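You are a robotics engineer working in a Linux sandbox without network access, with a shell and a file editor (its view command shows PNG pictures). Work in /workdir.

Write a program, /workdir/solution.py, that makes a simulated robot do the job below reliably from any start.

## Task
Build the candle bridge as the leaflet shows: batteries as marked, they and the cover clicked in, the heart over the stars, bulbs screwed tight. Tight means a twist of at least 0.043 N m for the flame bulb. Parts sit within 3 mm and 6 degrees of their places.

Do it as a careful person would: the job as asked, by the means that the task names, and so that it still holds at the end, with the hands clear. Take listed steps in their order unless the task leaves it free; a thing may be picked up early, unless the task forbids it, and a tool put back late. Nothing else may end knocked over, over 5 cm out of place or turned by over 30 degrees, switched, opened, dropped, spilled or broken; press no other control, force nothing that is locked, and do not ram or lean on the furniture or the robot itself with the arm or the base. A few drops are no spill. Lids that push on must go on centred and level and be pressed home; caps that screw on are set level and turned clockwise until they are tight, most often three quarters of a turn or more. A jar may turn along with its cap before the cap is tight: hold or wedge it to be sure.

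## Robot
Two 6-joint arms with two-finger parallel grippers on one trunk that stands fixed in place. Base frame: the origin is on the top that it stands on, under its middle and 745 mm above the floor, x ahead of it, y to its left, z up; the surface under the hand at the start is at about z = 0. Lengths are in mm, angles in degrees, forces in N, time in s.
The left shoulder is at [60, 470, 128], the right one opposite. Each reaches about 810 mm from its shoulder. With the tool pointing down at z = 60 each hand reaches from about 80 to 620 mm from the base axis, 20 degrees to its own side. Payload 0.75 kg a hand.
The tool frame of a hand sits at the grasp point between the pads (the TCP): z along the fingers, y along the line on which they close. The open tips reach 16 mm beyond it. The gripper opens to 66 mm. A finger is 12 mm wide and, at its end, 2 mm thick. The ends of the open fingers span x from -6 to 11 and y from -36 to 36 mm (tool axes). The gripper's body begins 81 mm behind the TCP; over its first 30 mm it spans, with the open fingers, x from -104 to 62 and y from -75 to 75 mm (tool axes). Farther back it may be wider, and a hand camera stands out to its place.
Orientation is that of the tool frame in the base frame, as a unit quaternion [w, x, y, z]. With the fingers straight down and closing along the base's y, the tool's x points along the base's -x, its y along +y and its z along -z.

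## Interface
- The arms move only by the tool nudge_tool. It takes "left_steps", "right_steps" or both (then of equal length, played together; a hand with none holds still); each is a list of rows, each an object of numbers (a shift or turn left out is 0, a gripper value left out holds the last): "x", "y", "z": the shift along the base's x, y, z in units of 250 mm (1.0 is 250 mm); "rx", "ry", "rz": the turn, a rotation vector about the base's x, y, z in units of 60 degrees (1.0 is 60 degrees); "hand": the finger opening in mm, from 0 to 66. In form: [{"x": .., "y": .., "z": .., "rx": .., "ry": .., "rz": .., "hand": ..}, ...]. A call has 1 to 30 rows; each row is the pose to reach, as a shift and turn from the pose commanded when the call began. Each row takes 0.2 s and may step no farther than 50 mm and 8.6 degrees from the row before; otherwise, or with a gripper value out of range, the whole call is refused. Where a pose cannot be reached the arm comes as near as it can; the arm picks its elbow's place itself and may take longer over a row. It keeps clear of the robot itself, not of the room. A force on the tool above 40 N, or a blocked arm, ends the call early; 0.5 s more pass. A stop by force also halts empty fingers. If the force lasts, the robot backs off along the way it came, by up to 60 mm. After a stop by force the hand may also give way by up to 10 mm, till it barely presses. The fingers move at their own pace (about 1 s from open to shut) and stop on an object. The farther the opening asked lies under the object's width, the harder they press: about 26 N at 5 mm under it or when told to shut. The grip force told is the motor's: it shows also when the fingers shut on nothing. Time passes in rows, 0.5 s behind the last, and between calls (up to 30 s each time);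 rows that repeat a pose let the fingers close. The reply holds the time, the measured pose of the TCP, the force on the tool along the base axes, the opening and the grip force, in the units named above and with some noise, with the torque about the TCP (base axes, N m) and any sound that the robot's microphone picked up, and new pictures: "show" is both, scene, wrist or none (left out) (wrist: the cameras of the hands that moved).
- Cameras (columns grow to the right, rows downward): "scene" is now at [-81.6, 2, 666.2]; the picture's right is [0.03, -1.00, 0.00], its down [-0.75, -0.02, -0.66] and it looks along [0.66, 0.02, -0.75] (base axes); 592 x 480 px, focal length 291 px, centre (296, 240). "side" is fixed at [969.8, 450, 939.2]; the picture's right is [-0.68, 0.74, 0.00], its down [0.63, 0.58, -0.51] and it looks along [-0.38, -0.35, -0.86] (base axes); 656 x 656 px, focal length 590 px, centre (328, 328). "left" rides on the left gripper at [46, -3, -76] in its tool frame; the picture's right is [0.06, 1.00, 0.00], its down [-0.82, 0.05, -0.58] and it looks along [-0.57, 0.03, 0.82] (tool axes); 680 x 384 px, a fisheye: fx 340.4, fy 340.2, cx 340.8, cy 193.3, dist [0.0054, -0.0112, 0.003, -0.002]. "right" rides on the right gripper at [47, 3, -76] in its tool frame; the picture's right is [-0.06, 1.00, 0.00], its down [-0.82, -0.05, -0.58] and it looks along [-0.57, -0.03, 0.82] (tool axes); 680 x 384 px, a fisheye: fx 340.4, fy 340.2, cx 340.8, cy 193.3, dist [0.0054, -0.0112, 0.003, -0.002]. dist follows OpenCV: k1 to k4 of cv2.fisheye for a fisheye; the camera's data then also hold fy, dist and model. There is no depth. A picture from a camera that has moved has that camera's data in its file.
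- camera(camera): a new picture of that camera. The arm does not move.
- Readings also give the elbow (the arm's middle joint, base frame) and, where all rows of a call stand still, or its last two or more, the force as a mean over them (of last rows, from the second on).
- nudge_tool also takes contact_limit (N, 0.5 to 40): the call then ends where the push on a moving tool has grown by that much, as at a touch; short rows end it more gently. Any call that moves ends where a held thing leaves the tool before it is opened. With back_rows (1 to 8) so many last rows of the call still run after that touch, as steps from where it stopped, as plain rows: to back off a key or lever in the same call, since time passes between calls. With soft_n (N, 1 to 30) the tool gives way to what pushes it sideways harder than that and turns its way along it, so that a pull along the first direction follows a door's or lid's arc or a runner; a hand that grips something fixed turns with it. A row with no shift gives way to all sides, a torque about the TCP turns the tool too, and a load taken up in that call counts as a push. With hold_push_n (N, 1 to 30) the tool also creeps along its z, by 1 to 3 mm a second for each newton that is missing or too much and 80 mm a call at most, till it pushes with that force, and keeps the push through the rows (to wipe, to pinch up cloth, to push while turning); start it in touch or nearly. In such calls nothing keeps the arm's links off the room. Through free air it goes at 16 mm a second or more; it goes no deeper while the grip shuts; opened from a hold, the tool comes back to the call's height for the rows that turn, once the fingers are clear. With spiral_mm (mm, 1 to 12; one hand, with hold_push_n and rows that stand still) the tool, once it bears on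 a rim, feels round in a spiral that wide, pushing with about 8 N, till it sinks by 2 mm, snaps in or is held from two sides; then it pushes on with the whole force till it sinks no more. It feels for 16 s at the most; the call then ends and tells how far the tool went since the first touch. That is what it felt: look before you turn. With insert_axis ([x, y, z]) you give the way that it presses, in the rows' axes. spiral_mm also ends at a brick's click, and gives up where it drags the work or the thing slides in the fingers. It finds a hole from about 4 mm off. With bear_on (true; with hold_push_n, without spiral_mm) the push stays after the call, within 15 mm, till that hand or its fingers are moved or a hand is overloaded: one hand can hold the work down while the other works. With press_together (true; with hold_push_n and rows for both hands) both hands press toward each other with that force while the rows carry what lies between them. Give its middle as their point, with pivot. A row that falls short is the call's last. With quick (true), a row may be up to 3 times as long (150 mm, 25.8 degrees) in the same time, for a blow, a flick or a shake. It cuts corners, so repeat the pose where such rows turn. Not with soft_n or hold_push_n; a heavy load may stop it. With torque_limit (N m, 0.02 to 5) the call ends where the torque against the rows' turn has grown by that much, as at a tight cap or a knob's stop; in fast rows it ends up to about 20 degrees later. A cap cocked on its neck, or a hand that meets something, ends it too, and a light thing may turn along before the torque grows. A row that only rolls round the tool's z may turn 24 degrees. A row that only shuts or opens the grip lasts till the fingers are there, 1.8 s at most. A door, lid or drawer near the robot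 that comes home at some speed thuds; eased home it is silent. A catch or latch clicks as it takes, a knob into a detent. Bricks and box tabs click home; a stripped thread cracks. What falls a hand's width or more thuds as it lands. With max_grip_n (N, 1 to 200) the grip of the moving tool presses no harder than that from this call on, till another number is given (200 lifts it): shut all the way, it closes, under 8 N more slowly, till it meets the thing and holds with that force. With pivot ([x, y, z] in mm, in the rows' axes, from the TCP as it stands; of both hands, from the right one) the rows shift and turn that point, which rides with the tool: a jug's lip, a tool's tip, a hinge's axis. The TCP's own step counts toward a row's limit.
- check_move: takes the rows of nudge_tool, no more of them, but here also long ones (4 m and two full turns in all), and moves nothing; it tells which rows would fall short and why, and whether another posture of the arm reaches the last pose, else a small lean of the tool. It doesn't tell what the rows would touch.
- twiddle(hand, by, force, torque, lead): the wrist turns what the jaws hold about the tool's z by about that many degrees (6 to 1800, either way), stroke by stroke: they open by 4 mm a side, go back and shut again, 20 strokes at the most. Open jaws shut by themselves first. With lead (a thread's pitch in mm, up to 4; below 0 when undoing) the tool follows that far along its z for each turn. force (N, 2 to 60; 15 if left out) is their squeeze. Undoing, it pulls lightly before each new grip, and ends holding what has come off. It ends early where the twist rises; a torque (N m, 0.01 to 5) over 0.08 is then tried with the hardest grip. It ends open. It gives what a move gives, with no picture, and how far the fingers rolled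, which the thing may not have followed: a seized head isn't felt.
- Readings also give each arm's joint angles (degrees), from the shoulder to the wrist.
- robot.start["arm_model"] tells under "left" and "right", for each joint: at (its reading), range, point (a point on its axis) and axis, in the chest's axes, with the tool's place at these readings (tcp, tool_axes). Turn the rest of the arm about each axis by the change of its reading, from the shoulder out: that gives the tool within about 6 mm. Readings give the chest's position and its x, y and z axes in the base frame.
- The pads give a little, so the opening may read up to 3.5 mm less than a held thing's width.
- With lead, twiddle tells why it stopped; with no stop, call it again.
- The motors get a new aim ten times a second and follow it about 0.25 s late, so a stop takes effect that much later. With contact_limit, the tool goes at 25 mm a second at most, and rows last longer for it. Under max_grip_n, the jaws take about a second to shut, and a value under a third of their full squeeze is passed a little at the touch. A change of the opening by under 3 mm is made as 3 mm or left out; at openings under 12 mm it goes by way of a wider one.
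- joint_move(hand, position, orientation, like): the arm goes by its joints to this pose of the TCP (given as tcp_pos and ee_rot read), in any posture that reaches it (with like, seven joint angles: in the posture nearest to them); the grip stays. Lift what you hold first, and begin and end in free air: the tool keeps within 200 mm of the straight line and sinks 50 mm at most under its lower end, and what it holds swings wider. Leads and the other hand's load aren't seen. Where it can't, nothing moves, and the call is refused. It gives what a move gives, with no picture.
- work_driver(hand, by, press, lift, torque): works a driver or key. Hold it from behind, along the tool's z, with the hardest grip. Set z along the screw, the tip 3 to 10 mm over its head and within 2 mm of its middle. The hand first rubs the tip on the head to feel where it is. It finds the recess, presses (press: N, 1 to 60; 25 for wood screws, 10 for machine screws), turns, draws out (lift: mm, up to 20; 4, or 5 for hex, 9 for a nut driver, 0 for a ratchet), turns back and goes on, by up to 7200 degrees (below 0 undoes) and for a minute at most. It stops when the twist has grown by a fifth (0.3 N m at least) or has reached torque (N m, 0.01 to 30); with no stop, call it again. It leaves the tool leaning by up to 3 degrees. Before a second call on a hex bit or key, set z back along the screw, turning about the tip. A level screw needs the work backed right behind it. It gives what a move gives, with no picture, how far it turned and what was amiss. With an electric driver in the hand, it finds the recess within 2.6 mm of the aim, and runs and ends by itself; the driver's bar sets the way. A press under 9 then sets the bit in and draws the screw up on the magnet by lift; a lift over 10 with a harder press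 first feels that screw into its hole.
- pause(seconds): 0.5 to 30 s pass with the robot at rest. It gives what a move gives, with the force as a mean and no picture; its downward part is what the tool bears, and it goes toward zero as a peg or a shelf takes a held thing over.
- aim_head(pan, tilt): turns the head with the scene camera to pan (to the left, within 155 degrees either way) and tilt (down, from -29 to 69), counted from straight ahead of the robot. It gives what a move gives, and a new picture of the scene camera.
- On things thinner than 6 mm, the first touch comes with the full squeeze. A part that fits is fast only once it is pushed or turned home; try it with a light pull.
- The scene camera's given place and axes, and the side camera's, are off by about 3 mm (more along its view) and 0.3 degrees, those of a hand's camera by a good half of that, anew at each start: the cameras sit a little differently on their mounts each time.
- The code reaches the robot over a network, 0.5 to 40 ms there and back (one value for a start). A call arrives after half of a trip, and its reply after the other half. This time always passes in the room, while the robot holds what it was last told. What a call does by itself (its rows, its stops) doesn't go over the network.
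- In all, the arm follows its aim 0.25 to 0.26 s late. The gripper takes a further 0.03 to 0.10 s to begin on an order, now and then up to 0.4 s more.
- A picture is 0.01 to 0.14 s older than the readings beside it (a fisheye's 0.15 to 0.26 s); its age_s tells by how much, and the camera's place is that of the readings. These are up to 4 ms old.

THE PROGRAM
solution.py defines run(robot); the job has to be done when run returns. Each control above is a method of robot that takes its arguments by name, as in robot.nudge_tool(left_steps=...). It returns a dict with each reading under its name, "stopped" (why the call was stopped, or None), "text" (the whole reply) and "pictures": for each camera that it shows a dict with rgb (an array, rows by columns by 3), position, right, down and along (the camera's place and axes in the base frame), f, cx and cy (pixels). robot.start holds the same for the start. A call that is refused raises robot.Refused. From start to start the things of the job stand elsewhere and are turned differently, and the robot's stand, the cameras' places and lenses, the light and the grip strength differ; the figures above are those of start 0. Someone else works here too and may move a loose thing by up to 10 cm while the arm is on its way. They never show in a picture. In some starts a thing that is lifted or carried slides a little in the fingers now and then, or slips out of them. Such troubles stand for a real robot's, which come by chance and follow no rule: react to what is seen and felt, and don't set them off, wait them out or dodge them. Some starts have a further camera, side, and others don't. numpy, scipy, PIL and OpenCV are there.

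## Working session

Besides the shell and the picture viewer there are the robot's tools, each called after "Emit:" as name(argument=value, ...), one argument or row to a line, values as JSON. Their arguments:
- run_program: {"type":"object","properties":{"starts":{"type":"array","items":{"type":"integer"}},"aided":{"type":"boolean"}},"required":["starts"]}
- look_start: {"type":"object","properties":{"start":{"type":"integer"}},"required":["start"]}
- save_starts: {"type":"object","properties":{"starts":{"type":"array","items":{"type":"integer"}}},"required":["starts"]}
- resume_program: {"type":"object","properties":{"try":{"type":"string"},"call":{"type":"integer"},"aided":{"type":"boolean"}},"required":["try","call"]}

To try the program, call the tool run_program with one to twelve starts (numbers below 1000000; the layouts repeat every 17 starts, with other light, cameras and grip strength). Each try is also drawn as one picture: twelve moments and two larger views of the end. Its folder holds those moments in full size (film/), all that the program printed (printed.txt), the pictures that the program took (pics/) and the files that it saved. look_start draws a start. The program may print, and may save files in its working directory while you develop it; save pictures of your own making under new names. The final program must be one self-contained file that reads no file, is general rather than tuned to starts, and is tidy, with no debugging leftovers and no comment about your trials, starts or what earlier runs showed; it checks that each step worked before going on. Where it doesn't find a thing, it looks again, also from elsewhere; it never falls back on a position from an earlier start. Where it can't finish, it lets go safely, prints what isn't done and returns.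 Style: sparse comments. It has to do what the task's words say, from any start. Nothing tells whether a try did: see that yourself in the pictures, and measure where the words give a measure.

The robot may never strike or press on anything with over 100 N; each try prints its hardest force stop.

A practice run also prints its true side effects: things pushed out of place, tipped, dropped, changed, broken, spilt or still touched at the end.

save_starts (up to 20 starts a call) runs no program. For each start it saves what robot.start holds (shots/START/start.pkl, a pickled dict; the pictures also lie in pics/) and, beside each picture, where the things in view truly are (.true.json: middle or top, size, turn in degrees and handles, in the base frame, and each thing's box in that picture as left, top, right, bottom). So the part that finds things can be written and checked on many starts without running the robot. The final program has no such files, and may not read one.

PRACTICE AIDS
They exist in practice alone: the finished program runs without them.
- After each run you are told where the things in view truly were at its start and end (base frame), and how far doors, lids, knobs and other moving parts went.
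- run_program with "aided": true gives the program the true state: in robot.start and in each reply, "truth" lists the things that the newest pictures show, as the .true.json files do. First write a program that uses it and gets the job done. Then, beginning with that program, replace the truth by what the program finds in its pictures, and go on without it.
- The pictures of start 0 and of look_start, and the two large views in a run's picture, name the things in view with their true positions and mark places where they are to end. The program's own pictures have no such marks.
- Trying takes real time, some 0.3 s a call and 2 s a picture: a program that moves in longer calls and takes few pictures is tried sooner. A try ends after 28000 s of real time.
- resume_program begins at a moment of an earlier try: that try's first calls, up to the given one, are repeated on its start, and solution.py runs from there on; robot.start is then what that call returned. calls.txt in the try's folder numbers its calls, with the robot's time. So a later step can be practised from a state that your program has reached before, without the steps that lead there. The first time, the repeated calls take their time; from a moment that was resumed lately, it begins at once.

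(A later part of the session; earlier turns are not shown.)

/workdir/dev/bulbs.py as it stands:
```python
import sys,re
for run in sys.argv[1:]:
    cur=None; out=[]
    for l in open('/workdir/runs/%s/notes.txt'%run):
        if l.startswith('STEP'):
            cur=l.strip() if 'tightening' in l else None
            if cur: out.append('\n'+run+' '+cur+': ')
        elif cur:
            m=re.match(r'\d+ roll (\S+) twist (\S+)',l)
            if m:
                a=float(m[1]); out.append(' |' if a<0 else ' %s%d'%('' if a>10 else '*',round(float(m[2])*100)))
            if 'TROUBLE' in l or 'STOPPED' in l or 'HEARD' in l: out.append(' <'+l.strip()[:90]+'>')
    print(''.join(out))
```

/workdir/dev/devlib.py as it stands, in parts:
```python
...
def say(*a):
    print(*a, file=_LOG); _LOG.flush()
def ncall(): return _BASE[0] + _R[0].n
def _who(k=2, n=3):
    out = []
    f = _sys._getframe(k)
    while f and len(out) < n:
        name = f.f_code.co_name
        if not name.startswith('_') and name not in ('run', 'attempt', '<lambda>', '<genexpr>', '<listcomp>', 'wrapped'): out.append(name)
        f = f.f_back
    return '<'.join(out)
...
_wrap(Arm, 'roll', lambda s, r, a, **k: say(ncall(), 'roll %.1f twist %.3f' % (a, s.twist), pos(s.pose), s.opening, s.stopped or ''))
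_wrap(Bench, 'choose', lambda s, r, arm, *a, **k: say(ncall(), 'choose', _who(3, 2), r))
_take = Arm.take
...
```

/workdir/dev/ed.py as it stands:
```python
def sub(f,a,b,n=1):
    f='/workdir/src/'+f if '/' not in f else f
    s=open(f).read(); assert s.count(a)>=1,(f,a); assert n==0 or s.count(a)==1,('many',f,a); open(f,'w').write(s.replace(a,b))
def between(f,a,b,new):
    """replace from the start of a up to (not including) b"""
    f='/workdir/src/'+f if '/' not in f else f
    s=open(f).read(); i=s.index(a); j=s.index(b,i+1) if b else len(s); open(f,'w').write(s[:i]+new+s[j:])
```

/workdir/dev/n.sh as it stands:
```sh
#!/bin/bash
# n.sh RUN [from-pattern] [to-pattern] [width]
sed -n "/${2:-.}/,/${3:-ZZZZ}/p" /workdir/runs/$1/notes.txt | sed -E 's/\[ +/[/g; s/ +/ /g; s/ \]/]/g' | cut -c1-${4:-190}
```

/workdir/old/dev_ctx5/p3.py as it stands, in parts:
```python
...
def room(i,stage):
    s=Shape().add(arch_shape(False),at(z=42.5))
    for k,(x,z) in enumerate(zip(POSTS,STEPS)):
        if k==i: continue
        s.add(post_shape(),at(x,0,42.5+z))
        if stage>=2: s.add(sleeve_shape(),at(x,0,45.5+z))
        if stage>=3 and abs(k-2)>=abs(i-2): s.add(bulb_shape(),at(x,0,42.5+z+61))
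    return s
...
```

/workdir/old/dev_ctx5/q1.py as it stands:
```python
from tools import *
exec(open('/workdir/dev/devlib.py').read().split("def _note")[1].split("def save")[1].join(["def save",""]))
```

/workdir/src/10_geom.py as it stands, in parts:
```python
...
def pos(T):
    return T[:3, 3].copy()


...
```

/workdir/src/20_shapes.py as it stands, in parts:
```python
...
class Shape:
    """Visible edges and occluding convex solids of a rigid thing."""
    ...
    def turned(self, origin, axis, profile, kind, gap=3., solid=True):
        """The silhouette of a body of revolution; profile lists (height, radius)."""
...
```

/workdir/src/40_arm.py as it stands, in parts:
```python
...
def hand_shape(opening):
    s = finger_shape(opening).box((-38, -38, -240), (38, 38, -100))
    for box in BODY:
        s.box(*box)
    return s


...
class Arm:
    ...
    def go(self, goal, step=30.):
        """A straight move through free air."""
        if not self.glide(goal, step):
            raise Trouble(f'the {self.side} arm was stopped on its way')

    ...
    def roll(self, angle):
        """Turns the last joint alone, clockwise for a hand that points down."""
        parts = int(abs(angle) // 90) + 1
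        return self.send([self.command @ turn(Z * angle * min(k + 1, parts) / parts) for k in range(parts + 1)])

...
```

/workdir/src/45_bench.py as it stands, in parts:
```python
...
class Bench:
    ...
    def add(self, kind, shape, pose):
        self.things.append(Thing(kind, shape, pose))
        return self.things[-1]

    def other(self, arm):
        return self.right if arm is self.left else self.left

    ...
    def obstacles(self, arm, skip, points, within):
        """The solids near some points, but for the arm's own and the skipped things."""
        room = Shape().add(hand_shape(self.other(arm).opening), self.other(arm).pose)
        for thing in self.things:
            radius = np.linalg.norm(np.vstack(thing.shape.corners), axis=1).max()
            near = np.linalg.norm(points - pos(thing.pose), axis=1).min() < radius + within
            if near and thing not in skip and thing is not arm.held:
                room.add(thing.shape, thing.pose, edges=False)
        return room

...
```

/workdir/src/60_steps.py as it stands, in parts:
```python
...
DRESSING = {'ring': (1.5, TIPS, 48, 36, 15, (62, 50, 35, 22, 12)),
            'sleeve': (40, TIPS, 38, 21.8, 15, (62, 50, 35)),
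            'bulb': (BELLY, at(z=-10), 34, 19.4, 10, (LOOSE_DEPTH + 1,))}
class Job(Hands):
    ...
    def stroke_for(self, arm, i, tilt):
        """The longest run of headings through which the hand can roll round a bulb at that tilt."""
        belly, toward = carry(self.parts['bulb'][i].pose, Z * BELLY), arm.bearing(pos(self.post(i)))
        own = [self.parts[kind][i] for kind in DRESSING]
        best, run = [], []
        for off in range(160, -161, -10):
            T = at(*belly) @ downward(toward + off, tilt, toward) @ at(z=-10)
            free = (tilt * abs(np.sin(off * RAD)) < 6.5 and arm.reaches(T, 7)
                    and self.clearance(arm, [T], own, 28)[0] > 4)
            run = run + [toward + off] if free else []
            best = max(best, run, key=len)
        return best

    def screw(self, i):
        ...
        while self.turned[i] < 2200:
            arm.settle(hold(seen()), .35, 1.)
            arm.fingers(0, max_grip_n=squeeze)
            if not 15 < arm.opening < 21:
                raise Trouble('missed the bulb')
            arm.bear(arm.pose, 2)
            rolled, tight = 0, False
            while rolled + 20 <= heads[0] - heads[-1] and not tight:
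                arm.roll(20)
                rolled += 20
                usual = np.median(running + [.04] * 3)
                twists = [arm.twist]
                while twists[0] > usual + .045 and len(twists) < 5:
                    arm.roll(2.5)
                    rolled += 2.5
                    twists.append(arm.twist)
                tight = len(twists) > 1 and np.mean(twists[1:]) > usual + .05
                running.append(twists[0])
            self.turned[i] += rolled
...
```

View /workdir/runs/027_start10/film.png

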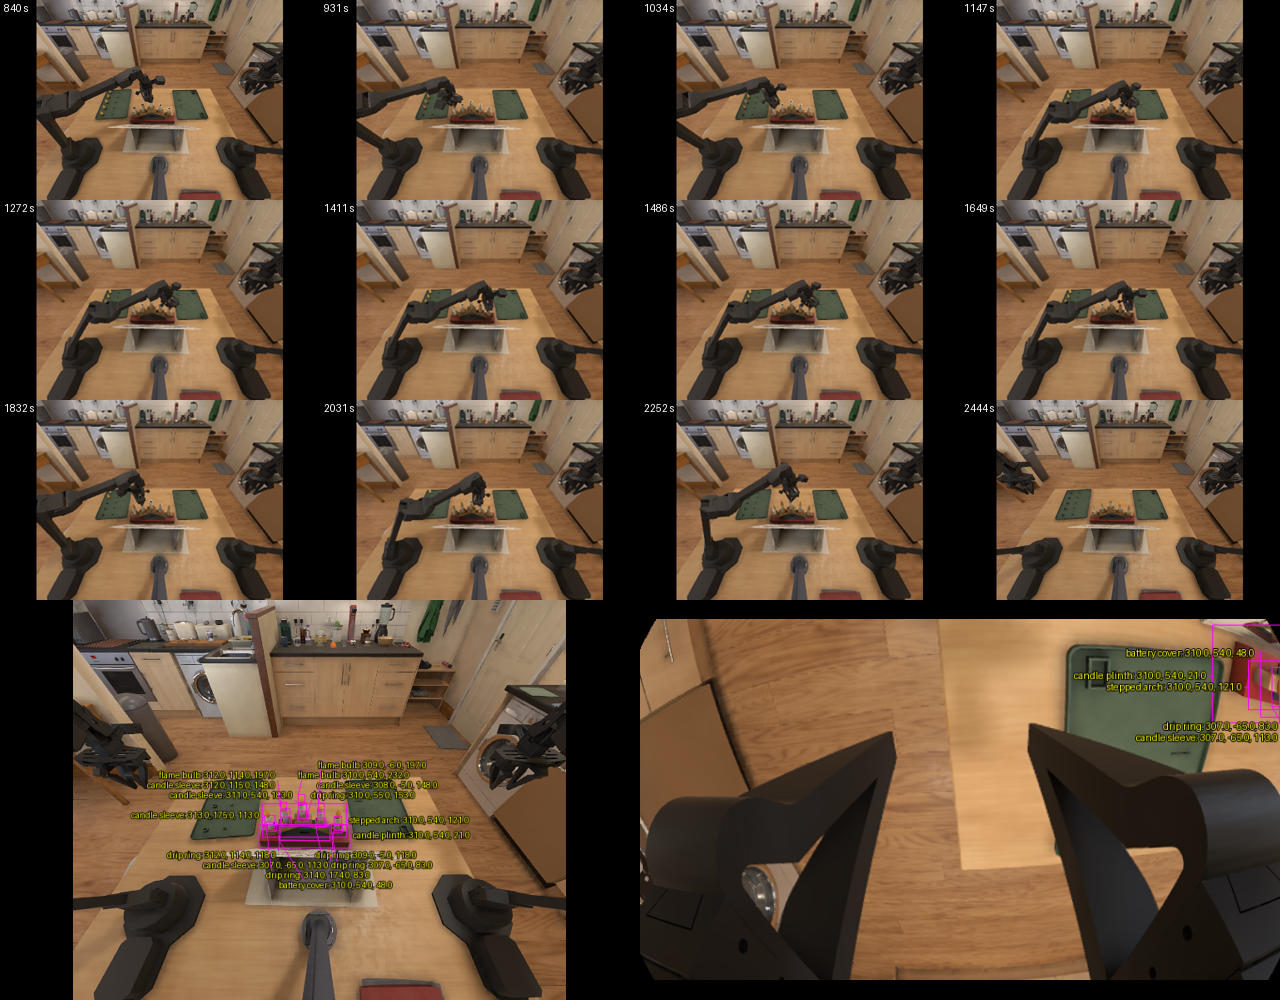

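```bash
cd /workdir && for r in 024_start10 024_start3 025_start10 027_start10; do ls -l --time-style=full-iso runs/$r | awk '{print $7,$9}' | sort | sed -n '2p;$p' | cut -c1-8,19-60 | tr '\n' ' '; echo; done; ls -l --time-style=full-iso solution.py | awk '{print $7}'; du -sh runs; df -h /workdir | tail -1; dev/n.sh 027_start10 "STEP tightening bulb 1" | head -14 | cut -c1-150; nproc
```

```text
00:00:00 calls.txt 20:43:06 film 
00:00:00 calls.txt 20:43:29 film 
00:00:00 calls.txt 21:05:51 film 
00:00:00 calls.txt 22:21:54 film 
21:16:22.306932244
1.2G	runs
/dev/vda        252G  3.4G   78G   5% /
STEP tightening bulb 1
692 choose overlook<screw (np.float64(-65.00993137001277), 24, 0)
693 travel<overlook<screw miss [0.6 0.5 -1.8] l [304. -51.3 228.8] F [9.7 -19.9 6.8] tq -0.00 open 26.0 
694 fingers 66.0 l [303.6 -50.7 229.2] F [3.7 -6.1 -0.8] tq -0.01 open 65.9 
695 fit 27 fit<sight<seen 111/163 sc 0.52 moved [0.1 -0.1 0.1 -0. -0. -0.2] cam [0.1 0.1 -1.7 -0.1 0.1 0.]
695 fit 28 seen<screw<drive 73/75 sc 0.30 moved [-0.1 0.3 0.9 -0.6 -0.5 -0.]
696 fingers 30 l [303.4 -50.8 228.9] F [3.5 -6.7 -0.3] tq -0.03 open 30.0 
697 travel<screw<drive miss [0.3 0.6 1.2] l [300.7 -46. 217.2] F [-8.3 18.7 -8.7] tq 0.04 open 30.0 
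698 glide<go<screw miss [-0.9 0.6 -3.6] l [307. -61.9 170.3] F [-3.6 7.7 -1.6] tq -0.01 open 30.0 
699 roll -20.0 twist -0.025 [307.2 -62.9 170.3] 30.0 
700 fit 29 fit<sight<seen 229/415 sc 0.53 moved [-1. 0. 0. 0. 0. 0.5] cam [0.1 0.2 -0.5 -0.1 -0.2 -0.1]
700 fit 30 seen<screw<drive 63/73 sc 0.44 moved [0.7 -0.8 -0.7 0.3 0.2 -0.]
710 settle False [-0.1 0.6 -3.2 0.3 0.2 0.3] l [309. -63.4 169.2] F [7.4 -16.8 4.9] tq 0.03 open 30.0 
711 fingers 0 l [307.5 -62.7 169.6] F [-1.1 2.7 -1.9] tq 0.03 open 17.8 
2
```

```bash
cd /workdir && python3 - <<'E'
import sys; sys.path.insert(0,'dev')
from ed import *
sub('45_bench.py','''        room = Shape().add(hand_shape(self.other(arm).opening), self.other(arm).pose)
''','''        room, other = Shape(), self.other(arm)
        if other not in skip:
            room.add(hand_shape(other.opening), other.pose)
''')
sub('60_steps.py','''        own = [self.parts[kind][i] for kind in DRESSING]
        best, run''','''        own = [self.parts[kind][i] for kind in DRESSING] + [self.other(arm)]
        best, run''')
sub('60_steps.py','''                arm.roll(20)
                rolled += 20
''','''                stride = min(60 if self.turned[i] + rolled < 900 else 20, heads[0] - heads[-1] - rolled)
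                arm.roll(stride)
                rolled += stride
''')
sub('/workdir/dev/devlib.py',"say(ncall(), 'choose', _who(3, 2), r))","say(ncall(), 'choose', _who(3, 2), pos(r) if np.ndim(r) == 2 else np.array(r)))")
E
dev/go.sh "until='bulb 5'"
```

```text
built
```

Emit:
run_program(
  starts=[0,1,2,4,5,6,8,9,11,12,13,16],
)

```text
start 0: the program ran to its end; ended at 993 s after 611 calls; force stops 4, the hardest at 40 N; side effects: none; picture: runs/028_start0/film.png
truly, at the start (base frame, mm): candle plinth middle [472.0, 70.0, 21.0], turned 94.0 degrees; stepped arch middle [475.0, -346.0, 101.0], turned -179.0 degrees; drip ring middle [590.0, 308.0, 10.0], turned 90.0 degrees; candle sleeve middle [590.0, 383.0, 37.0], turned 90.0 degrees; drip ring middle [526.0, 308.0, 10.0], turned 90.0 degrees; candle sleeve middle [526.0, 383.0, 37.0], turned 90.0 degrees; drip ring middle [462.0, 309.0, 10.0], turned 90.0 degrees; candle sleeve middle [462.0, 384.0, 37.0], turned 90.0 degrees; drip ring middle [398.0, 309.0, 10.0], turned 90.0 degrees; candle sleeve middle [398.0, 384.0, 37.0], turned 90.0 degrees; drip ring middle [334.0, 309.0, 10.0], turned 90.0 degrees; candle sleeve middle [334.0, 384.0, 37.0], turned 90.0 degrees; blue battery middle [589.0, -185.0, 17.0], turned 91.0 degrees; blue battery middle [519.0, -185.0, 17.0], turned 91.0 degrees; blue battery middle [449.0, -186.0, 17.0], turned 91.0 degrees; battery cover middle [474.0, -269.0, 15.0], turned -179.0 degrees
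truly, at the end (base frame, mm): candle plinth middle [320.0, 49.0, 21.0], turned 86.0 degrees; stepped arch middle [320.0, 49.0, 121.0], turned 86.0 degrees; drip ring middle [320.0, 50.0, 153.0], turned 4.0 degrees; candle sleeve middle [320.0, 50.0, 183.0], turned 28.0 degrees; drip ring middle [317.0, -10.0, 118.0], turned 12.0 degrees; candle sleeve middle [316.0, -10.0, 148.0], turned 7.0 degrees; drip ring middle [323.0, 109.0, 118.0], turned 20.0 degrees; candle sleeve middle [324.0, 109.0, 148.0], turned 19.0 degrees; drip ring middle [313.0, -70.0, 83.0], turned 1.0 degrees; candle sleeve middle [313.0, -70.0, 113.0], turned 21.0 degrees; drip ring middle [327.0, 169.0, 83.0], turned 20.0 degrees; candle sleeve middle [327.0, 169.0, 113.0], turned 7.0 degrees; blue battery middle [324.0, 109.0, 22.0], turned 86.0 degrees; blue battery middle [320.0, 49.0, 21.0], turned 87.0 degrees; blue battery middle [316.0, -12.0, 21.0], turned 86.0 degrees; battery cover middle [320.0, 49.0, 48.0], turned 87.0 degrees
plinth: the plinth is not where it was
plinth: the left arm was stopped on its way
plinth: the left arm was stopped on its way
plinth: the left arm was stopped on its way
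plinth: the left arm was stopped on its way
DONE 611

start 1: the program ran to its end; ended at 225 s after 153 calls; force stops 2, the hardest at 40 N; side effects: bridge cell1 is still touched; picture: runs/028_start1/film.png
truly, at the start (base frame, mm): candle plinth middle [429.0, 76.0, 21.0], turned 103.0 degrees; stepped arch middle [487.0, -345.0, 101.0], turned -178.0 degrees; drip ring middle [598.0, 320.0, 10.0], turned 90.0 degrees; candle sleeve middle [598.0, 395.0, 37.0], turned 90.0 degrees; drip ring middle [534.0, 320.0, 10.0], turned 90.0 degrees; candle sleeve middle [534.0, 395.0, 37.0], turned 90.0 degrees; drip ring middle [470.0, 320.0, 10.0], turned 90.0 degrees; candle sleeve middle [470.0, 395.0, 37.0], turned 90.0 degrees; drip ring middle [406.0, 320.0, 10.0], turned 90.0 degrees; candle sleeve middle [406.0, 395.0, 37.0], turned 90.0 degrees; drip ring middle [342.0, 320.0, 10.0], turned 90.0 degrees; candle sleeve middle [342.0, 395.0, 37.0], turned 90.0 degrees; blue battery middle [597.0, -180.0, 17.0], turned 92.0 degrees; blue battery middle [527.0, -183.0, 17.0], turned 92.0 degrees; blue battery middle [457.0, -186.0, 17.0], turned 92.0 degrees; battery cover middle [484.0, -268.0, 15.0], turned -178.0 degrees
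truly, at the end (base frame, mm): candle plinth middle [307.0, 4.0, 59.0], turned 90.0 degrees; stepped arch middle [492.0, -359.0, 101.0], turned -175.0 degrees; drip ring middle [598.0, 320.0, 10.0], turned 90.0 degrees; candle sleeve middle [598.0, 395.0, 37.0], turned 90.0 degrees; drip ring middle [534.0, 320.0, 10.0], turned 90.0 degrees; candle sleeve middle [534.0, 395.0, 37.0], turned 90.0 degrees; drip ring middle [470.0, 320.0, 10.0], turned 90.0 degrees; candle sleeve middle [470.0, 395.0, 37.0], turned 90.0 degrees; drip ring middle [406.0, 320.0, 10.0], turned 90.0 degrees; candle sleeve middle [406.0, 395.0, 37.0], turned 90.0 degrees; drip ring middle [342.0, 320.0, 10.0], turned 90.0 degrees; candle sleeve middle [342.0, 395.0, 37.0], turned 90.0 degrees; blue battery middle [307.0, 62.0, 80.0], turned 90.0 degrees; blue battery middle [307.0, 4.0, 59.0], turned 90.0 degrees; blue battery middle [307.0, -56.0, 45.0], turned 90.0 degrees; battery cover middle [485.0, -282.0, 15.0], turned -175.0 degrees
plinth: the plinth is not where it was
battery 3: the battery did not click in
battery 3: the plinth is not where it was
battery 3: the plinth is not where it was
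battery 3: the plinth is not where it was
battery 3: the right arm was stopped on its way
battery 3: the right arm was stopped on its way
GAVE UP battery 3

start 2: the program ran to its end; ended at 270 s after 180 calls; force stops 2, the hardest at 42 N; side effects: bridge cell1 is still touched; picture: runs/028_start2/film.png
truly, at the start (base frame, mm): candle plinth middle [479.0, 62.0, 21.0], turned 93.0 degrees; stepped arch middle [478.0, -337.0, 101.0], turned -180.0 degrees; drip ring middle [598.0, 320.0, 10.0], turned 90.0 degrees; candle sleeve middle [598.0, 395.0, 37.0], turned 90.0 degrees; drip ring middle [534.0, 320.0, 10.0], turned 90.0 degrees; candle sleeve middle [534.0, 395.0, 37.0], turned 90.0 degrees; drip ring middle [470.0, 320.0, 10.0], turned 90.0 degrees; candle sleeve middle [470.0, 395.0, 37.0], turned 90.0 degrees; drip ring middle [406.0, 320.0, 10.0], turned 90.0 degrees; candle sleeve middle [406.0, 395.0, 37.0], turned 90.0 degrees; drip ring middle [342.0, 320.0, 10.0], turned 90.0 degrees; candle sleeve middle [342.0, 395.0, 37.0], turned 90.0 degrees; blue battery middle [594.0, -177.0, 17.0], turned 90.0 degrees; blue battery middle [524.0, -177.0, 17.0], turned 90.0 degrees; blue battery middle [454.0, -177.0, 17.0], turned 90.0 degrees; battery cover middle [478.0, -260.0, 15.0], turned -180.0 degrees
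truly, at the end (base frame, mm): candle plinth middle [319.0, 35.0, 21.0], turned 90.0 degrees; stepped arch middle [480.0, -341.0, 101.0], turned -179.0 degrees; drip ring middle [598.0, 320.0, 10.0], turned 90.0 degrees; candle sleeve middle [598.0, 395.0, 37.0], turned 90.0 degrees; drip ring middle [534.0, 320.0, 10.0], turned 90.0 degrees; candle sleeve middle [534.0, 395.0, 37.0], turned 90.0 degrees; drip ring middle [470.0, 320.0, 10.0], turned 90.0 degrees; candle sleeve middle [470.0, 395.0, 37.0], turned 90.0 degrees; drip ring middle [406.0, 320.0, 10.0], turned 90.0 degrees; candle sleeve middle [406.0, 395.0, 37.0], turned 90.0 degrees; drip ring middle [342.0, 320.0, 10.0], turned 90.0 degrees; candle sleeve middle [342.0, 395.0, 37.0], turned 90.0 degrees; blue battery middle [314.0, 86.0, 194.0], turned 91.0 degrees; blue battery middle [319.0, 35.0, 21.0], turned 90.0 degrees; blue battery middle [319.0, -26.0, 21.0], turned 90.0 degrees; battery cover middle [478.0, -264.0, 15.0], turned -179.0 degrees
battery 3: the battery did not click in
battery 3: the right arm was stopped on its way
battery 3: the battery did not click in
battery 3: the battery sits badly in the fingers
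battery 3: the battery sits badly in the fingers
battery 3: the battery sits badly in the fingers
GAVE UP battery 3

start 4: the program ran to its end; ended at 298 s after 194 calls; force stops 0; side effects: none; picture: runs/028_start4/film.png
truly, at the start (base frame, mm): candle plinth middle [507.0, 51.0, 21.0], turned 110.0 degrees; stepped arch middle [483.0, -353.0, 101.0], turned -177.0 degrees; drip ring middle [601.0, 304.0, 10.0], turned 89.0 degrees; candle sleeve middle [602.0, 379.0, 37.0], turned 89.0 degrees; drip ring middle [537.0, 305.0, 10.0], turned 89.0 degrees; candle sleeve middle [538.0, 380.0, 37.0], turned 89.0 degrees; drip ring middle [473.0, 307.0, 10.0], turned 89.0 degrees; candle sleeve middle [474.0, 382.0, 37.0], turned 89.0 degrees; drip ring middle [409.0, 308.0, 10.0], turned 89.0 degrees; candle sleeve middle [410.0, 383.0, 37.0], turned 89.0 degrees; drip ring middle [345.0, 309.0, 10.0], turned 89.0 degrees; candle sleeve middle [346.0, 384.0, 37.0], turned 89.0 degrees; blue battery middle [591.0, -187.0, 17.0], turned 93.0 degrees; blue battery middle [521.0, -191.0, 17.0], turned 93.0 degrees; blue battery middle [451.0, -194.0, 17.0], turned 93.0 degrees; battery cover middle [479.0, -276.0, 15.0], turned -177.0 degrees
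truly, at the end (base frame, mm): candle plinth middle [328.0, 53.0, 21.0], turned 85.0 degrees; stepped arch middle [483.0, -352.0, 101.0], turned -177.0 degrees; drip ring middle [601.0, 304.0, 10.0], turned 89.0 degrees; candle sleeve middle [602.0, 379.0, 37.0], turned 89.0 degrees; drip ring middle [537.0, 305.0, 10.0], turned 89.0 degrees; candle sleeve middle [538.0, 380.0, 37.0], turned 89.0 degrees; drip ring middle [473.0, 307.0, 10.0], turned 89.0 degrees; candle sleeve middle [474.0, 382.0, 37.0], turned 89.0 degrees; drip ring middle [409.0, 308.0, 10.0], turned 89.0 degrees; candle sleeve middle [410.0, 383.0, 37.0], turned 89.0 degrees; drip ring middle [345.0, 309.0, 10.0], turned 89.0 degrees; candle sleeve middle [346.0, 384.0, 37.0], turned 89.0 degrees; blue battery middle [334.0, 113.0, 21.0], turned 84.0 degrees; blue battery middle [328.0, 53.0, 21.0], turned 85.0 degrees; blue battery middle [323.0, -8.0, 21.0], turned 85.0 degrees; battery cover middle [328.0, 53.0, 48.0], turned 85.0 degrees
arch: no clear way for the right arm
arch: no clear way for the right arm
arch: no clear way for the right arm
arch: no clear way for the right arm
arch: no clear way for the right arm
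arch: no clear way for the right arm
GAVE UP arch

start 5: the program ran to its end; ended at 287 s after 183 calls; force stops 0; side effects: bridge arch is still touched; picture: runs/028_start5/film.png
truly, at the start (base frame, mm): candle plinth middle [449.0, 59.0, 21.0], turned 79.0 degrees; stepped arch middle [491.0, -349.0, 101.0], turned -177.0 degrees; drip ring middle [611.0, 314.0, 10.0], turned 89.0 degrees; candle sleeve middle [613.0, 389.0, 37.0], turned 89.0 degrees; drip ring middle [547.0, 316.0, 10.0], turned 89.0 degrees; candle sleeve middle [549.0, 391.0, 37.0], turned 89.0 degrees; drip ring middle [483.0, 317.0, 10.0], turned 89.0 degrees; candle sleeve middle [485.0, 392.0, 37.0], turned 89.0 degrees; drip ring middle [419.0, 319.0, 10.0], turned 89.0 degrees; candle sleeve middle [421.0, 394.0, 37.0], turned 89.0 degrees; drip ring middle [355.0, 321.0, 10.0], turned 89.0 degrees; candle sleeve middle [357.0, 396.0, 37.0], turned 89.0 degrees; blue battery middle [597.0, -182.0, 17.0], turned 93.0 degrees; blue battery middle [527.0, -186.0, 17.0], turned 93.0 degrees; blue battery middle [457.0, -190.0, 17.0], turned 93.0 degrees; battery cover middle [486.0, -272.0, 15.0], turned -177.0 degrees
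truly, at the end (base frame, mm): candle plinth middle [320.0, 50.0, 21.0], turned 87.0 degrees; stepped arch middle [493.0, -348.0, 132.0], turned -177.0 degrees; drip ring middle [611.0, 314.0, 10.0], turned 89.0 degrees; candle sleeve middle [613.0, 389.0, 37.0], turned 89.0 degrees; drip ring middle [547.0, 316.0, 10.0], turned 89.0 degrees; candle sleeve middle [549.0, 391.0, 37.0], turned 89.0 degrees; drip ring middle [483.0, 317.0, 10.0], turned 89.0 degrees; candle sleeve middle [485.0, 392.0, 37.0], turned 89.0 degrees; drip ring middle [419.0, 319.0, 10.0], turned 89.0 degrees; candle sleeve middle [421.0, 394.0, 37.0], turned 89.0 degrees; drip ring middle [355.0, 321.0, 10.0], turned 89.0 degrees; candle sleeve middle [357.0, 396.0, 37.0], turned 89.0 degrees; blue battery middle [323.0, 111.0, 22.0], turned 87.0 degrees; blue battery middle [320.0, 50.0, 21.0], turned 87.0 degrees; blue battery middle [316.0, -11.0, 21.0], turned 87.0 degrees; battery cover middle [320.0, 50.0, 48.0], turned 86.0 degrees
arch: no clear way for the right arm
arch: no clear way for the right arm
arch: no clear way for the right arm
arch: no clear way for the right arm
arch: no clear way for the right arm
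arch: no clear way for the right arm
GAVE UP arch

start 6: the program ran to its end; ended at 299 s after 194 calls; force stops 0; side effects: bridge arch is still touched; picture: runs/028_start6/film.png
truly, at the start (base frame, mm): candle plinth middle [491.0, 79.0, 21.0], turned 98.0 degrees; stepped arch middle [484.0, -327.0, 101.0], turned 179.0 degrees; drip ring middle [603.0, 321.0, 10.0], turned 89.0 degrees; candle sleeve middle [603.0, 396.0, 37.0], turned 89.0 degrees; drip ring middle [539.0, 322.0, 10.0], turned 89.0 degrees; candle sleeve middle [539.0, 397.0, 37.0], turned 89.0 degrees; drip ring middle [475.0, 323.0, 10.0], turned 89.0 degrees; candle sleeve middle [475.0, 398.0, 37.0], turned 89.0 degrees; drip ring middle [411.0, 324.0, 10.0], turned 89.0 degrees; candle sleeve middle [411.0, 399.0, 37.0], turned 89.0 degrees; drip ring middle [347.0, 324.0, 10.0], turned 89.0 degrees; candle sleeve middle [347.0, 399.0, 37.0], turned 89.0 degrees; blue battery middle [603.0, -169.0, 17.0], turned 89.0 degrees; blue battery middle [533.0, -168.0, 17.0], turned 89.0 degrees; blue battery middle [463.0, -167.0, 17.0], turned 89.0 degrees; battery cover middle [486.0, -250.0, 15.0], turned 179.0 degrees
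truly, at the end (base frame, mm): candle plinth middle [320.0, 67.0, 21.0], turned 94.0 degrees; stepped arch middle [486.0, -327.0, 134.0], turned 179.0 degrees; drip ring middle [603.0, 321.0, 10.0], turned 89.0 degrees; candle sleeve middle [603.0, 396.0, 37.0], turned 89.0 degrees; drip ring middle [539.0, 322.0, 10.0], turned 89.0 degrees; candle sleeve middle [539.0, 397.0, 37.0], turned 89.0 degrees; drip ring middle [475.0, 323.0, 10.0], turned 89.0 degrees; candle sleeve middle [475.0, 398.0, 37.0], turned 89.0 degrees; drip ring middle [411.0, 324.0, 10.0], turned 89.0 degrees; candle sleeve middle [411.0, 399.0, 37.0], turned 89.0 degrees; drip ring middle [347.0, 324.0, 10.0], turned 89.0 degrees; candle sleeve middle [347.0, 399.0, 37.0], turned 89.0 degrees; blue battery middle [315.0, 127.0, 22.0], turned 94.0 degrees; blue battery middle [319.0, 67.0, 21.0], turned 94.0 degrees; blue battery middle [324.0, 6.0, 21.0], turned 94.0 degrees; battery cover middle [320.0, 67.0, 48.0], turned 94.0 degrees
arch: no clear way for the right arm
arch: no clear way for the right arm
arch: no clear way for the right arm
arch: no clear way for the right arm
arch: no clear way for the right arm
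arch: no clear way for the right arm
GAVE UP arch

start 8: the program ran to its end; ended at 1650 s after 1148 calls; force stops 2, the hardest at 40 N; side effects: none; picture: runs/028_start8/film.png
truly, at the start (base frame, mm): candle plinth middle [436.0, 68.0, 21.0], turned 85.0 degrees; stepped arch middle [480.0, -335.0, 101.0], turned 178.0 degrees; drip ring middle [602.0, 313.0, 10.0], turned 87.0 degrees; candle sleeve middle [605.0, 387.0, 37.0], turned 87.0 degrees; drip ring middle [538.0, 315.0, 10.0], turned 87.0 degrees; candle sleeve middle [541.0, 390.0, 37.0], turned 87.0 degrees; drip ring middle [474.0, 318.0, 10.0], turned 87.0 degrees; candle sleeve middle [477.0, 393.0, 37.0], turned 87.0 degrees; drip ring middle [410.0, 321.0, 10.0], turned 87.0 degrees; candle sleeve middle [413.0, 396.0, 37.0], turned 87.0 degrees; drip ring middle [346.0, 324.0, 10.0], turned 87.0 degrees; candle sleeve middle [349.0, 399.0, 37.0], turned 87.0 degrees; blue battery middle [601.0, -178.0, 17.0], turned 88.0 degrees; blue battery middle [531.0, -176.0, 17.0], turned 88.0 degrees; blue battery middle [461.0, -174.0, 17.0], turned 88.0 degrees; battery cover middle [482.0, -258.0, 15.0], turned 178.0 degrees
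truly, at the end (base frame, mm): candle plinth middle [300.0, 49.0, 21.0], turned 90.0 degrees; stepped arch middle [300.0, 49.0, 121.0], turned 90.0 degrees; drip ring middle [300.0, 49.0, 153.0], turned -19.0 degrees; candle sleeve middle [300.0, 50.0, 183.0], turned 0.0 degrees; drip ring middle [301.0, -11.0, 118.0], turned -34.0 degrees; candle sleeve middle [300.0, -11.0, 148.0], turned 11.0 degrees; drip ring middle [300.0, 109.0, 118.0], turned 64.0 degrees; candle sleeve middle [300.0, 109.0, 148.0], turned 9.0 degrees; drip ring middle [301.0, -70.0, 83.0], turned 8.0 degrees; candle sleeve middle [301.0, -71.0, 113.0], turned 4.0 degrees; drip ring middle [300.0, 169.0, 83.0], turned 65.0 degrees; candle sleeve middle [299.0, 169.0, 113.0], turned 15.0 degrees; blue battery middle [300.0, 110.0, 21.0], turned 90.0 degrees; blue battery middle [300.0, 49.0, 21.0], turned 90.0 degrees; blue battery middle [300.0, -12.0, 21.0], turned 90.0 degrees; battery cover middle [300.0, 49.0, 48.0], turned 90.0 degrees
battery 3: the battery did not click in
battery 3: the right arm was stopped on its way
battery 3: the right arm was stopped on its way
arch: the tenons did not enter
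arch: the tenons did not enter
DONE 1148

start 9: the program ran to its end; ended at 985 s after 614 calls; force stops 4, the hardest at 40 N; side effects: none; picture: runs/028_start9/film.png
truly, at the start (base frame, mm): candle plinth middle [502.0, 78.0, 21.0], turned 85.0 degrees; stepped arch middle [464.0, -334.0, 101.0], turned 178.0 degrees; drip ring middle [602.0, 336.0, 10.0], turned 92.0 degrees; candle sleeve middle [599.0, 411.0, 37.0], turned 92.0 degrees; drip ring middle [538.0, 333.0, 10.0], turned 92.0 degrees; candle sleeve middle [535.0, 408.0, 37.0], turned 92.0 degrees; drip ring middle [474.0, 331.0, 10.0], turned 92.0 degrees; candle sleeve middle [471.0, 406.0, 37.0], turned 92.0 degrees; drip ring middle [410.0, 328.0, 10.0], turned 92.0 degrees; candle sleeve middle [407.0, 403.0, 37.0], turned 92.0 degrees; drip ring middle [346.0, 326.0, 10.0], turned 92.0 degrees; candle sleeve middle [343.0, 401.0, 37.0], turned 92.0 degrees; blue battery middle [586.0, -179.0, 17.0], turned 88.0 degrees; blue battery middle [516.0, -176.0, 17.0], turned 88.0 degrees; blue battery middle [446.0, -173.0, 17.0], turned 88.0 degrees; battery cover middle [467.0, -257.0, 15.0], turned 178.0 degrees
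truly, at the end (base frame, mm): candle plinth middle [294.0, 76.0, 21.0], turned 91.0 degrees; stepped arch middle [294.0, 76.0, 121.0], turned 91.0 degrees; drip ring middle [294.0, 77.0, 153.0], turned -15.0 degrees; candle sleeve middle [294.0, 77.0, 183.0], turned 19.0 degrees; drip ring middle [295.0, 17.0, 118.0], turned 60.0 degrees; candle sleeve middle [295.0, 17.0, 148.0], turned 15.0 degrees; drip ring middle [293.0, 136.0, 118.0], turned 67.0 degrees; candle sleeve middle [292.0, 136.0, 148.0], turned 24.0 degrees; drip ring middle [297.0, -43.0, 83.0], turned 14.0 degrees; candle sleeve middle [296.0, -43.0, 113.0], turned 26.0 degrees; drip ring middle [292.0, 196.0, 83.0], turned 23.0 degrees; candle sleeve middle [292.0, 197.0, 113.0], turned 16.0 degrees; blue battery middle [293.0, 137.0, 21.0], turned 91.0 degrees; blue battery middle [294.0, 76.0, 21.0], turned 91.0 degrees; blue battery middle [295.0, 15.0, 21.0], turned 91.0 degrees; battery cover middle [294.0, 76.0, 48.0], turned 91.0 degrees
plinth: the left arm was stopped on its way
plinth: the left arm was stopped on its way
plinth: the left arm was stopped on its way
plinth: the left arm was stopped on its way
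DONE 614

start 11: the program ran to its end; ended at 370 s after 222 calls; force stops 0; side effects: bridge arch is still touched; picture: runs/028_start11/film.png
truly, at the start (base frame, mm): candle plinth middle [516.0, 80.0, 21.0], turned 92.0 degrees; stepped arch middle [470.0, -340.0, 101.0], turned -180.0 degrees; drip ring middle [606.0, 336.0, 10.0], turned 92.0 degrees; candle sleeve middle [604.0, 411.0, 37.0], turned 92.0 degrees; drip ring middle [542.0, 334.0, 10.0], turned 92.0 degrees; candle sleeve middle [540.0, 409.0, 37.0], turned 92.0 degrees; drip ring middle [478.0, 332.0, 10.0], turned 92.0 degrees; candle sleeve middle [476.0, 407.0, 37.0], turned 92.0 degrees; drip ring middle [414.0, 330.0, 10.0], turned 92.0 degrees; candle sleeve middle [412.0, 405.0, 37.0], turned 92.0 degrees; drip ring middle [350.0, 328.0, 10.0], turned 92.0 degrees; candle sleeve middle [348.0, 403.0, 37.0], turned 92.0 degrees; blue battery middle [586.0, -180.0, 17.0], turned 90.0 degrees; blue battery middle [516.0, -180.0, 17.0], turned 90.0 degrees; blue battery middle [446.0, -180.0, 17.0], turned 90.0 degrees; battery cover middle [470.0, -263.0, 15.0], turned -180.0 degrees
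truly, at the end (base frame, mm): candle plinth middle [315.0, 61.0, 21.0], turned 92.0 degrees; stepped arch middle [472.0, -340.0, 131.0], turned -180.0 degrees; drip ring middle [606.0, 336.0, 10.0], turned 92.0 degrees; candle sleeve middle [604.0, 411.0, 37.0], turned 92.0 degrees; drip ring middle [542.0, 334.0, 10.0], turned 92.0 degrees; candle sleeve middle [540.0, 409.0, 37.0], turned 92.0 degrees; drip ring middle [478.0, 332.0, 10.0], turned 92.0 degrees; candle sleeve middle [476.0, 407.0, 37.0], turned 92.0 degrees; drip ring middle [414.0, 330.0, 10.0], turned 92.0 degrees; candle sleeve middle [412.0, 405.0, 37.0], turned 92.0 degrees; drip ring middle [350.0, 328.0, 10.0], turned 92.0 degrees; candle sleeve middle [348.0, 403.0, 37.0], turned 92.0 degrees; blue battery middle [313.0, 122.0, 22.0], turned 92.0 degrees; blue battery middle [315.0, 61.0, 21.0], turned 93.0 degrees; blue battery middle [318.0, 0.0, 22.0], turned 93.0 degrees; battery cover middle [315.0, 61.0, 48.0], turned 92.0 degrees
arch: no clear way for the right arm
arch: no clear way for the right arm
arch: no clear way for the right arm
arch: no clear way for the right arm
arch: no clear way for the right arm
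arch: no clear way for the right arm
GAVE UP arch

start 12: the program ran to its end; ended at 293 s after 187 calls; force stops 3, the hardest at 40 N; side effects: bridge cell1 is still touched; picture: runs/028_start12/film.png
truly, at the start (base frame, mm): candle plinth middle [462.0, 80.0, 21.0], turned 83.0 degrees; stepped arch middle [488.0, -335.0, 101.0], turned 178.0 degrees; drip ring middle [596.0, 325.0, 10.0], turned 89.0 degrees; candle sleeve middle [598.0, 400.0, 37.0], turned 89.0 degrees; drip ring middle [532.0, 326.0, 10.0], turned 89.0 degrees; candle sleeve middle [534.0, 401.0, 37.0], turned 89.0 degrees; drip ring middle [468.0, 327.0, 10.0], turned 89.0 degrees; candle sleeve middle [470.0, 402.0, 37.0], turned 89.0 degrees; drip ring middle [404.0, 329.0, 10.0], turned 89.0 degrees; candle sleeve middle [406.0, 404.0, 37.0], turned 89.0 degrees; drip ring middle [340.0, 330.0, 10.0], turned 89.0 degrees; candle sleeve middle [342.0, 405.0, 37.0], turned 89.0 degrees; blue battery middle [609.0, -179.0, 17.0], turned 88.0 degrees; blue battery middle [539.0, -177.0, 17.0], turned 88.0 degrees; blue battery middle [469.0, -175.0, 17.0], turned 88.0 degrees; battery cover middle [490.0, -259.0, 15.0], turned 178.0 degrees
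truly, at the end (base frame, mm): candle plinth middle [326.0, 55.0, 21.0], turned 90.0 degrees; stepped arch middle [486.0, -336.0, 101.0], turned 178.0 degrees; drip ring middle [596.0, 325.0, 10.0], turned 89.0 degrees; candle sleeve middle [598.0, 400.0, 37.0], turned 89.0 degrees; drip ring middle [532.0, 326.0, 10.0], turned 89.0 degrees; candle sleeve middle [534.0, 401.0, 37.0], turned 89.0 degrees; drip ring middle [468.0, 327.0, 10.0], turned 89.0 degrees; candle sleeve middle [470.0, 402.0, 37.0], turned 89.0 degrees; drip ring middle [404.0, 329.0, 10.0], turned 89.0 degrees; candle sleeve middle [406.0, 404.0, 37.0], turned 89.0 degrees; drip ring middle [340.0, 330.0, 10.0], turned 89.0 degrees; candle sleeve middle [342.0, 405.0, 37.0], turned 89.0 degrees; blue battery middle [319.0, 100.0, 100.0], turned 91.0 degrees; blue battery middle [326.0, 55.0, 21.0], turned 90.0 degrees; blue battery middle [327.0, -6.0, 21.0], turned 90.0 degrees; battery cover middle [490.0, -259.0, 15.0], turned 178.0 degrees
battery 3: the battery did not click in
battery 3: the right arm was stopped on its way
battery 3: the right arm was stopped on its way
battery 3: the right arm was stopped on its way
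battery 3: the battery did not click in
battery 3: the battery sits badly in the fingers
GAVE UP battery 3

start 13: the program ran to its end; ended at 947 s after 588 calls; force stops 0; side effects: none; picture: runs/028_start13/film.png
truly, at the start (base frame, mm): candle plinth middle [470.0, 70.0, 21.0], turned 90.0 degrees; stepped arch middle [493.0, -326.0, 101.0], turned -180.0 degrees; drip ring middle [614.0, 314.0, 10.0], turned 91.0 degrees; candle sleeve middle [612.0, 389.0, 37.0], turned 91.0 degrees; drip ring middle [550.0, 313.0, 10.0], turned 91.0 degrees; candle sleeve middle [548.0, 388.0, 37.0], turned 91.0 degrees; drip ring middle [486.0, 311.0, 10.0], turned 91.0 degrees; candle sleeve middle [484.0, 386.0, 37.0], turned 91.0 degrees; drip ring middle [422.0, 309.0, 10.0], turned 91.0 degrees; candle sleeve middle [420.0, 384.0, 37.0], turned 91.0 degrees; drip ring middle [358.0, 308.0, 10.0], turned 91.0 degrees; candle sleeve middle [356.0, 383.0, 37.0], turned 91.0 degrees; blue battery middle [608.0, -165.0, 17.0], turned 90.0 degrees; blue battery middle [538.0, -166.0, 17.0], turned 90.0 degrees; blue battery middle [468.0, -166.0, 17.0], turned 90.0 degrees; battery cover middle [492.0, -249.0, 15.0], turned -180.0 degrees
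truly, at the end (base frame, mm): candle plinth middle [307.0, 52.0, 21.0], turned 91.0 degrees; stepped arch middle [307.0, 52.0, 121.0], turned 91.0 degrees; drip ring middle [307.0, 52.0, 153.0], turned 14.0 degrees; candle sleeve middle [307.0, 52.0, 183.0], turned 16.0 degrees; drip ring middle [308.0, -8.0, 118.0], turned 14.0 degrees; candle sleeve middle [308.0, -7.0, 148.0], turned 11.0 degrees; drip ring middle [307.0, 112.0, 118.0], turned 22.0 degrees; candle sleeve middle [306.0, 112.0, 148.0], turned 22.0 degrees; drip ring middle [309.0, -67.0, 83.0], turned 14.0 degrees; candle sleeve middle [309.0, -67.0, 113.0], turned 13.0 degrees; drip ring middle [306.0, 172.0, 83.0], turned 22.0 degrees; candle sleeve middle [306.0, 173.0, 113.0], turned 24.0 degrees; blue battery middle [306.0, 113.0, 22.0], turned 91.0 degrees; blue battery middle [307.0, 52.0, 21.0], turned 91.0 degrees; blue battery middle [308.0, -9.0, 21.0], turned 91.0 degrees; battery cover middle [307.0, 52.0, 48.0], turned 91.0 degrees
arch: no clear way for the right arm
arch: no clear way for the right arm
arch: no clear way for the right arm
arch: no clear way for the right arm
DONE 588

start 16: the program ran to its end; ended at 948 s after 572 calls; force stops 0; side effects: none; picture: runs/028_start16/film.png
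truly, at the start (base frame, mm): candle plinth middle [445.0, 60.0, 21.0], turned 103.0 degrees; stepped arch middle [473.0, -342.0, 101.0], turned -179.0 degrees; drip ring middle [596.0, 313.0, 10.0], turned 91.0 degrees; candle sleeve middle [595.0, 388.0, 37.0], turned 91.0 degrees; drip ring middle [532.0, 312.0, 10.0], turned 91.0 degrees; candle sleeve middle [531.0, 387.0, 37.0], turned 91.0 degrees; drip ring middle [468.0, 312.0, 10.0], turned 91.0 degrees; candle sleeve middle [467.0, 387.0, 37.0], turned 91.0 degrees; drip ring middle [404.0, 311.0, 10.0], turned 91.0 degrees; candle sleeve middle [403.0, 386.0, 37.0], turned 91.0 degrees; drip ring middle [340.0, 310.0, 10.0], turned 91.0 degrees; candle sleeve middle [339.0, 385.0, 37.0], turned 91.0 degrees; blue battery middle [587.0, -181.0, 17.0], turned 91.0 degrees; blue battery middle [517.0, -182.0, 17.0], turned 91.0 degrees; blue battery middle [447.0, -183.0, 17.0], turned 91.0 degrees; battery cover middle [472.0, -265.0, 15.0], turned -179.0 degrees
truly, at the end (base frame, mm): candle plinth middle [305.0, 47.0, 21.0], turned 92.0 degrees; stepped arch middle [305.0, 47.0, 121.0], turned 92.0 degrees; drip ring middle [305.0, 47.0, 153.0], turned 13.0 degrees; candle sleeve middle [305.0, 48.0, 183.0], turned 24.0 degrees; drip ring middle [308.0, -12.0, 118.0], turned -31.0 degrees; candle sleeve middle [307.0, -12.0, 148.0], turned 16.0 degrees; drip ring middle [303.0, 107.0, 118.0], turned 66.0 degrees; candle sleeve middle [303.0, 107.0, 148.0], turned 18.0 degrees; drip ring middle [310.0, -72.0, 83.0], turned 13.0 degrees; candle sleeve middle [310.0, -72.0, 113.0], turned 21.0 degrees; drip ring middle [301.0, 168.0, 83.0], turned 66.0 degrees; candle sleeve middle [301.0, 168.0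, 113.0], turned 22.0 degrees; blue battery middle [303.0, 108.0, 23.0], turned 92.0 degrees; blue battery middle [305.0, 47.0, 21.0], turned 92.0 degrees; blue battery middle [308.0, -14.0, 21.0], turned 92.0 degrees; battery cover middle [305.0, 47.0, 48.0], turned 92.0 degrees
DONE 572
```

```bash
cd /workdir; for s in 0 1 8 16; do ls -ld --time-style=full-iso runs/028_start$s/film | awk '{print $7}' | cut -c1-8; done; dev/n.sh 028_start2 "STEP battery 3" | head -42 | sed -E 's/ tq [-0-9.]+//' | cut -c1-170
```

```text
23:08:01
22:51:31
23:24:30
23:07:50
STEP battery 3
84 choose overlook<locate [89.8 28. 0.]
85 travel<overlook<locate miss [0.6 -1.6 -1.8] r [592. -219.1 106.2] F [-1.9 -0.8 2.8] open 28.7 
86 fingers 66.0 r [592. -219.1 106.1] F [4.1 1. 1.3] open 65.7 
87 fit 24 fit<sight<locate 68/68 sc 0.29 moved [0.1 -0.3 0. 0. -0. -0.1] cam [-0.1 0.3 -0.6 -0.2 0. -0.]
87 choose fit_cell<drive 28
88 travel<grasp<fit_cell miss [-1.2 2.6 -2.1] r [590.3 -195.9 56.7] F [2.2 0.8 3.3] open 65.7 
89 fit 25 fit<sight<need 62/64 sc 0.33 moved [-0.2 0.2 -0. 0. -0. 0.2] cam [-0.1 -0. 0.5 -0.1 -0. -0.]
90 fingers 42 r [589.6 -196.3 55.2] F [-6.4 -2.1 1.7] open 41.6 
93 settle True [0.4 0.2 0. -0.1 -0.2 0.1] r [591.9 -198.1 58.8] F [-2.2 -1. -3.7] open 41.6 
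94 glide<go<grasp miss [-1.1 1.1 -0.7] r [590.4 -182.7 30.7] F [0.1 -0.2 3.4] open 41.6 
95 settle True [0.2 -0.3 -0.7 -0.2 0.2 -0.1] r [591.7 -182.2 27.2] F [-16.9 -5.6 0.6] open 41.6 
96 fingers 0 r [591.6 -181.1 27.2] F [-13. -4.9 1.4] open 24.8 
97 glide<go<fit_cell miss [0.9 -0.4 -3.] r [592.5 -181.5 59.2] F [4. 1.4 -6.5] open 24.8 held [592.4 -179.4 49.] 
98 travel<fit_cell<drive miss [-0.3 -0.1 -4.6] r [325.3 90.1 101.2] F [10.1 17.1 -1.4] open 24.8 held [325.4 92.2 91.] 
99 fit 26 inspect<fit_cell<drive 39/42 sc 0.40 moved [-0. 0.1 -0.8 0.7 -0. -0.]
99 fit 27 fit<sight<need 59/59 sc 0.24 moved [-0.2 0. -0. -0. -0. -0.] cam [0.1 -0. 0.6 0. 0.1 -0.]
100 glide<go<fit_cell miss [0.8 0.6 2.1] r [327. 111.9 70.] F [-8.7 -15.7 -1.6] open 24.8 held [327.1 114.1 59.] 
101 fit 28 inspect<fit_cell<drive 39/41 sc 0.40 moved [-0. -0.2 0.1 -0.4 0. 0.1]
101 fit 29 fit<sight<need 60/60 sc 0.26 moved [-0.2 0.4 0. 0. -0. -0.1] cam [0.1 -0.1 -0.1 -0. 0. 0.]
105 settle True [-0.2 0.2 1.2 0. -0.1 0.1] r [325.8 112.1 63.] F [0.3 0.8 -1.5] open 24.8 held [325.9 114.1 52.1] 
106 glide<fit_cell<drive miss [1.1 -1.5 3.2] r [327.1 110.4 41.] F [-2.8 -5.3 6.3] open 24.8 held [327.2 112.4 30.1] 
107 bear 4 r [326.8 110.5 39.9] F [-6.6 -11.8 5.6] open 24.8 held [326.9 112.4 29.] 
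108 bear 8 r [326.2 110.3 35.1] F [3.4 6.1 8.5] open 24.8 held [326.2 112.2 24.2] 
109 bear 12 r [327. 110.3 34.3] F [-0.4 -1.1 16.1] open 24.4 held [327. 112.3 23.4] 
110 bear 16 r [326.9 110.3 34.2] F [4.3 5.9 23.3] open 24.4 held [326.9 112.3 23.3] 
111 bear 20 r [327. 110.3 34.2] F [-1.4 -2.7 22.9] open 24.4 held [327. 112.3 23.3] 
112 bear 24 r [327. 110.3 34.2] F [-3.6 -6.8 26.7] open 24.4 held [327. 112.3 23.3] 
113 bear 28 r [326.9 110.3 34.1] F [-0.2 -0.2 31.3] open 24.4 held [326.9 112.3 23.2] 
113 TROUBLE fit_cell<drive<<module> the battery did not click in
116 glide<withdraw<recover miss [-2.2 -2.9 -16.] r [324.7 107.3 42.4] F [4. 7.4 -12.6] open 24.8 held [324.6 108.9 31.5] 
117 glide<withdraw<recover miss [-1.5 -3.4 -17.] r [323.2 103.9 49.4] F [3.3 5. -13.2] open 24.8 held [323. 105.2 38.4] 
118 glide<withdraw<recover miss [-0.9 -3.3 -15.] r [322.4 100.5 58.5] F [2.6 4.6 -12.5] open 24.8 held [322.1 101.7 47.4] 
119 glide<withdraw<recover miss [0.1 -1.9 -7.4] r [322.5 98.6 75.1] F [-0.3 -1.4 -10.5] open 24.4 held [322.1 99.5 64.] 
120 STOPPED stopped in row 4 (right hand): the force on the tool passed its limit at 40 N (the readings are from after the stop); the commanded pose is now the measured o
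121 travel<fit_cell<drive miss [-6.3 2.6 -49.] r [318.9 93.6 57.6] F [2.4 2.9 -0.2] open 24.4 held [318.6 94.6 46.6] stopped in row 4 (right hand): the force on the tool 
121 TROUBLE travel<fit_cell<drive<<module> the right arm was stopped on its way
124 glide<withdraw<recover miss [0.4 -0.3 -1.9] r [319.3 93.3 79.8] F [2.2 3.6 -6.5] open 24.4 held [318.9 94.2 68.7] 
125 glide<withdraw<recover miss [0.6 0.6 0.5] r [319.9 94. 104.2] F [0.7 1. -5.9] open 24.4 held [319.5 94.8 93.2] 
126 glide<withdraw<recover miss [0.6 0. 0.5] r [320.5 94. 128.7] F [-9.4 -17.1 -4.2] open 24.4 held [320.1 94.8 117.7] 
127 glide<withdraw<recover miss [-0.7 -0.8 1.6] r [319.8 93.2 154.3] F [-10.3 -18.4 -5.7] open 24.4 held [319.4 94. 143.3] 
128 travel<fit_cell<drive miss [0.8 -0.4 -3.5] r [326.1 90.6 103.2] F [10.5 18.8 -0.8] open 24.4 held [326.1 92.5 92.2] 
```

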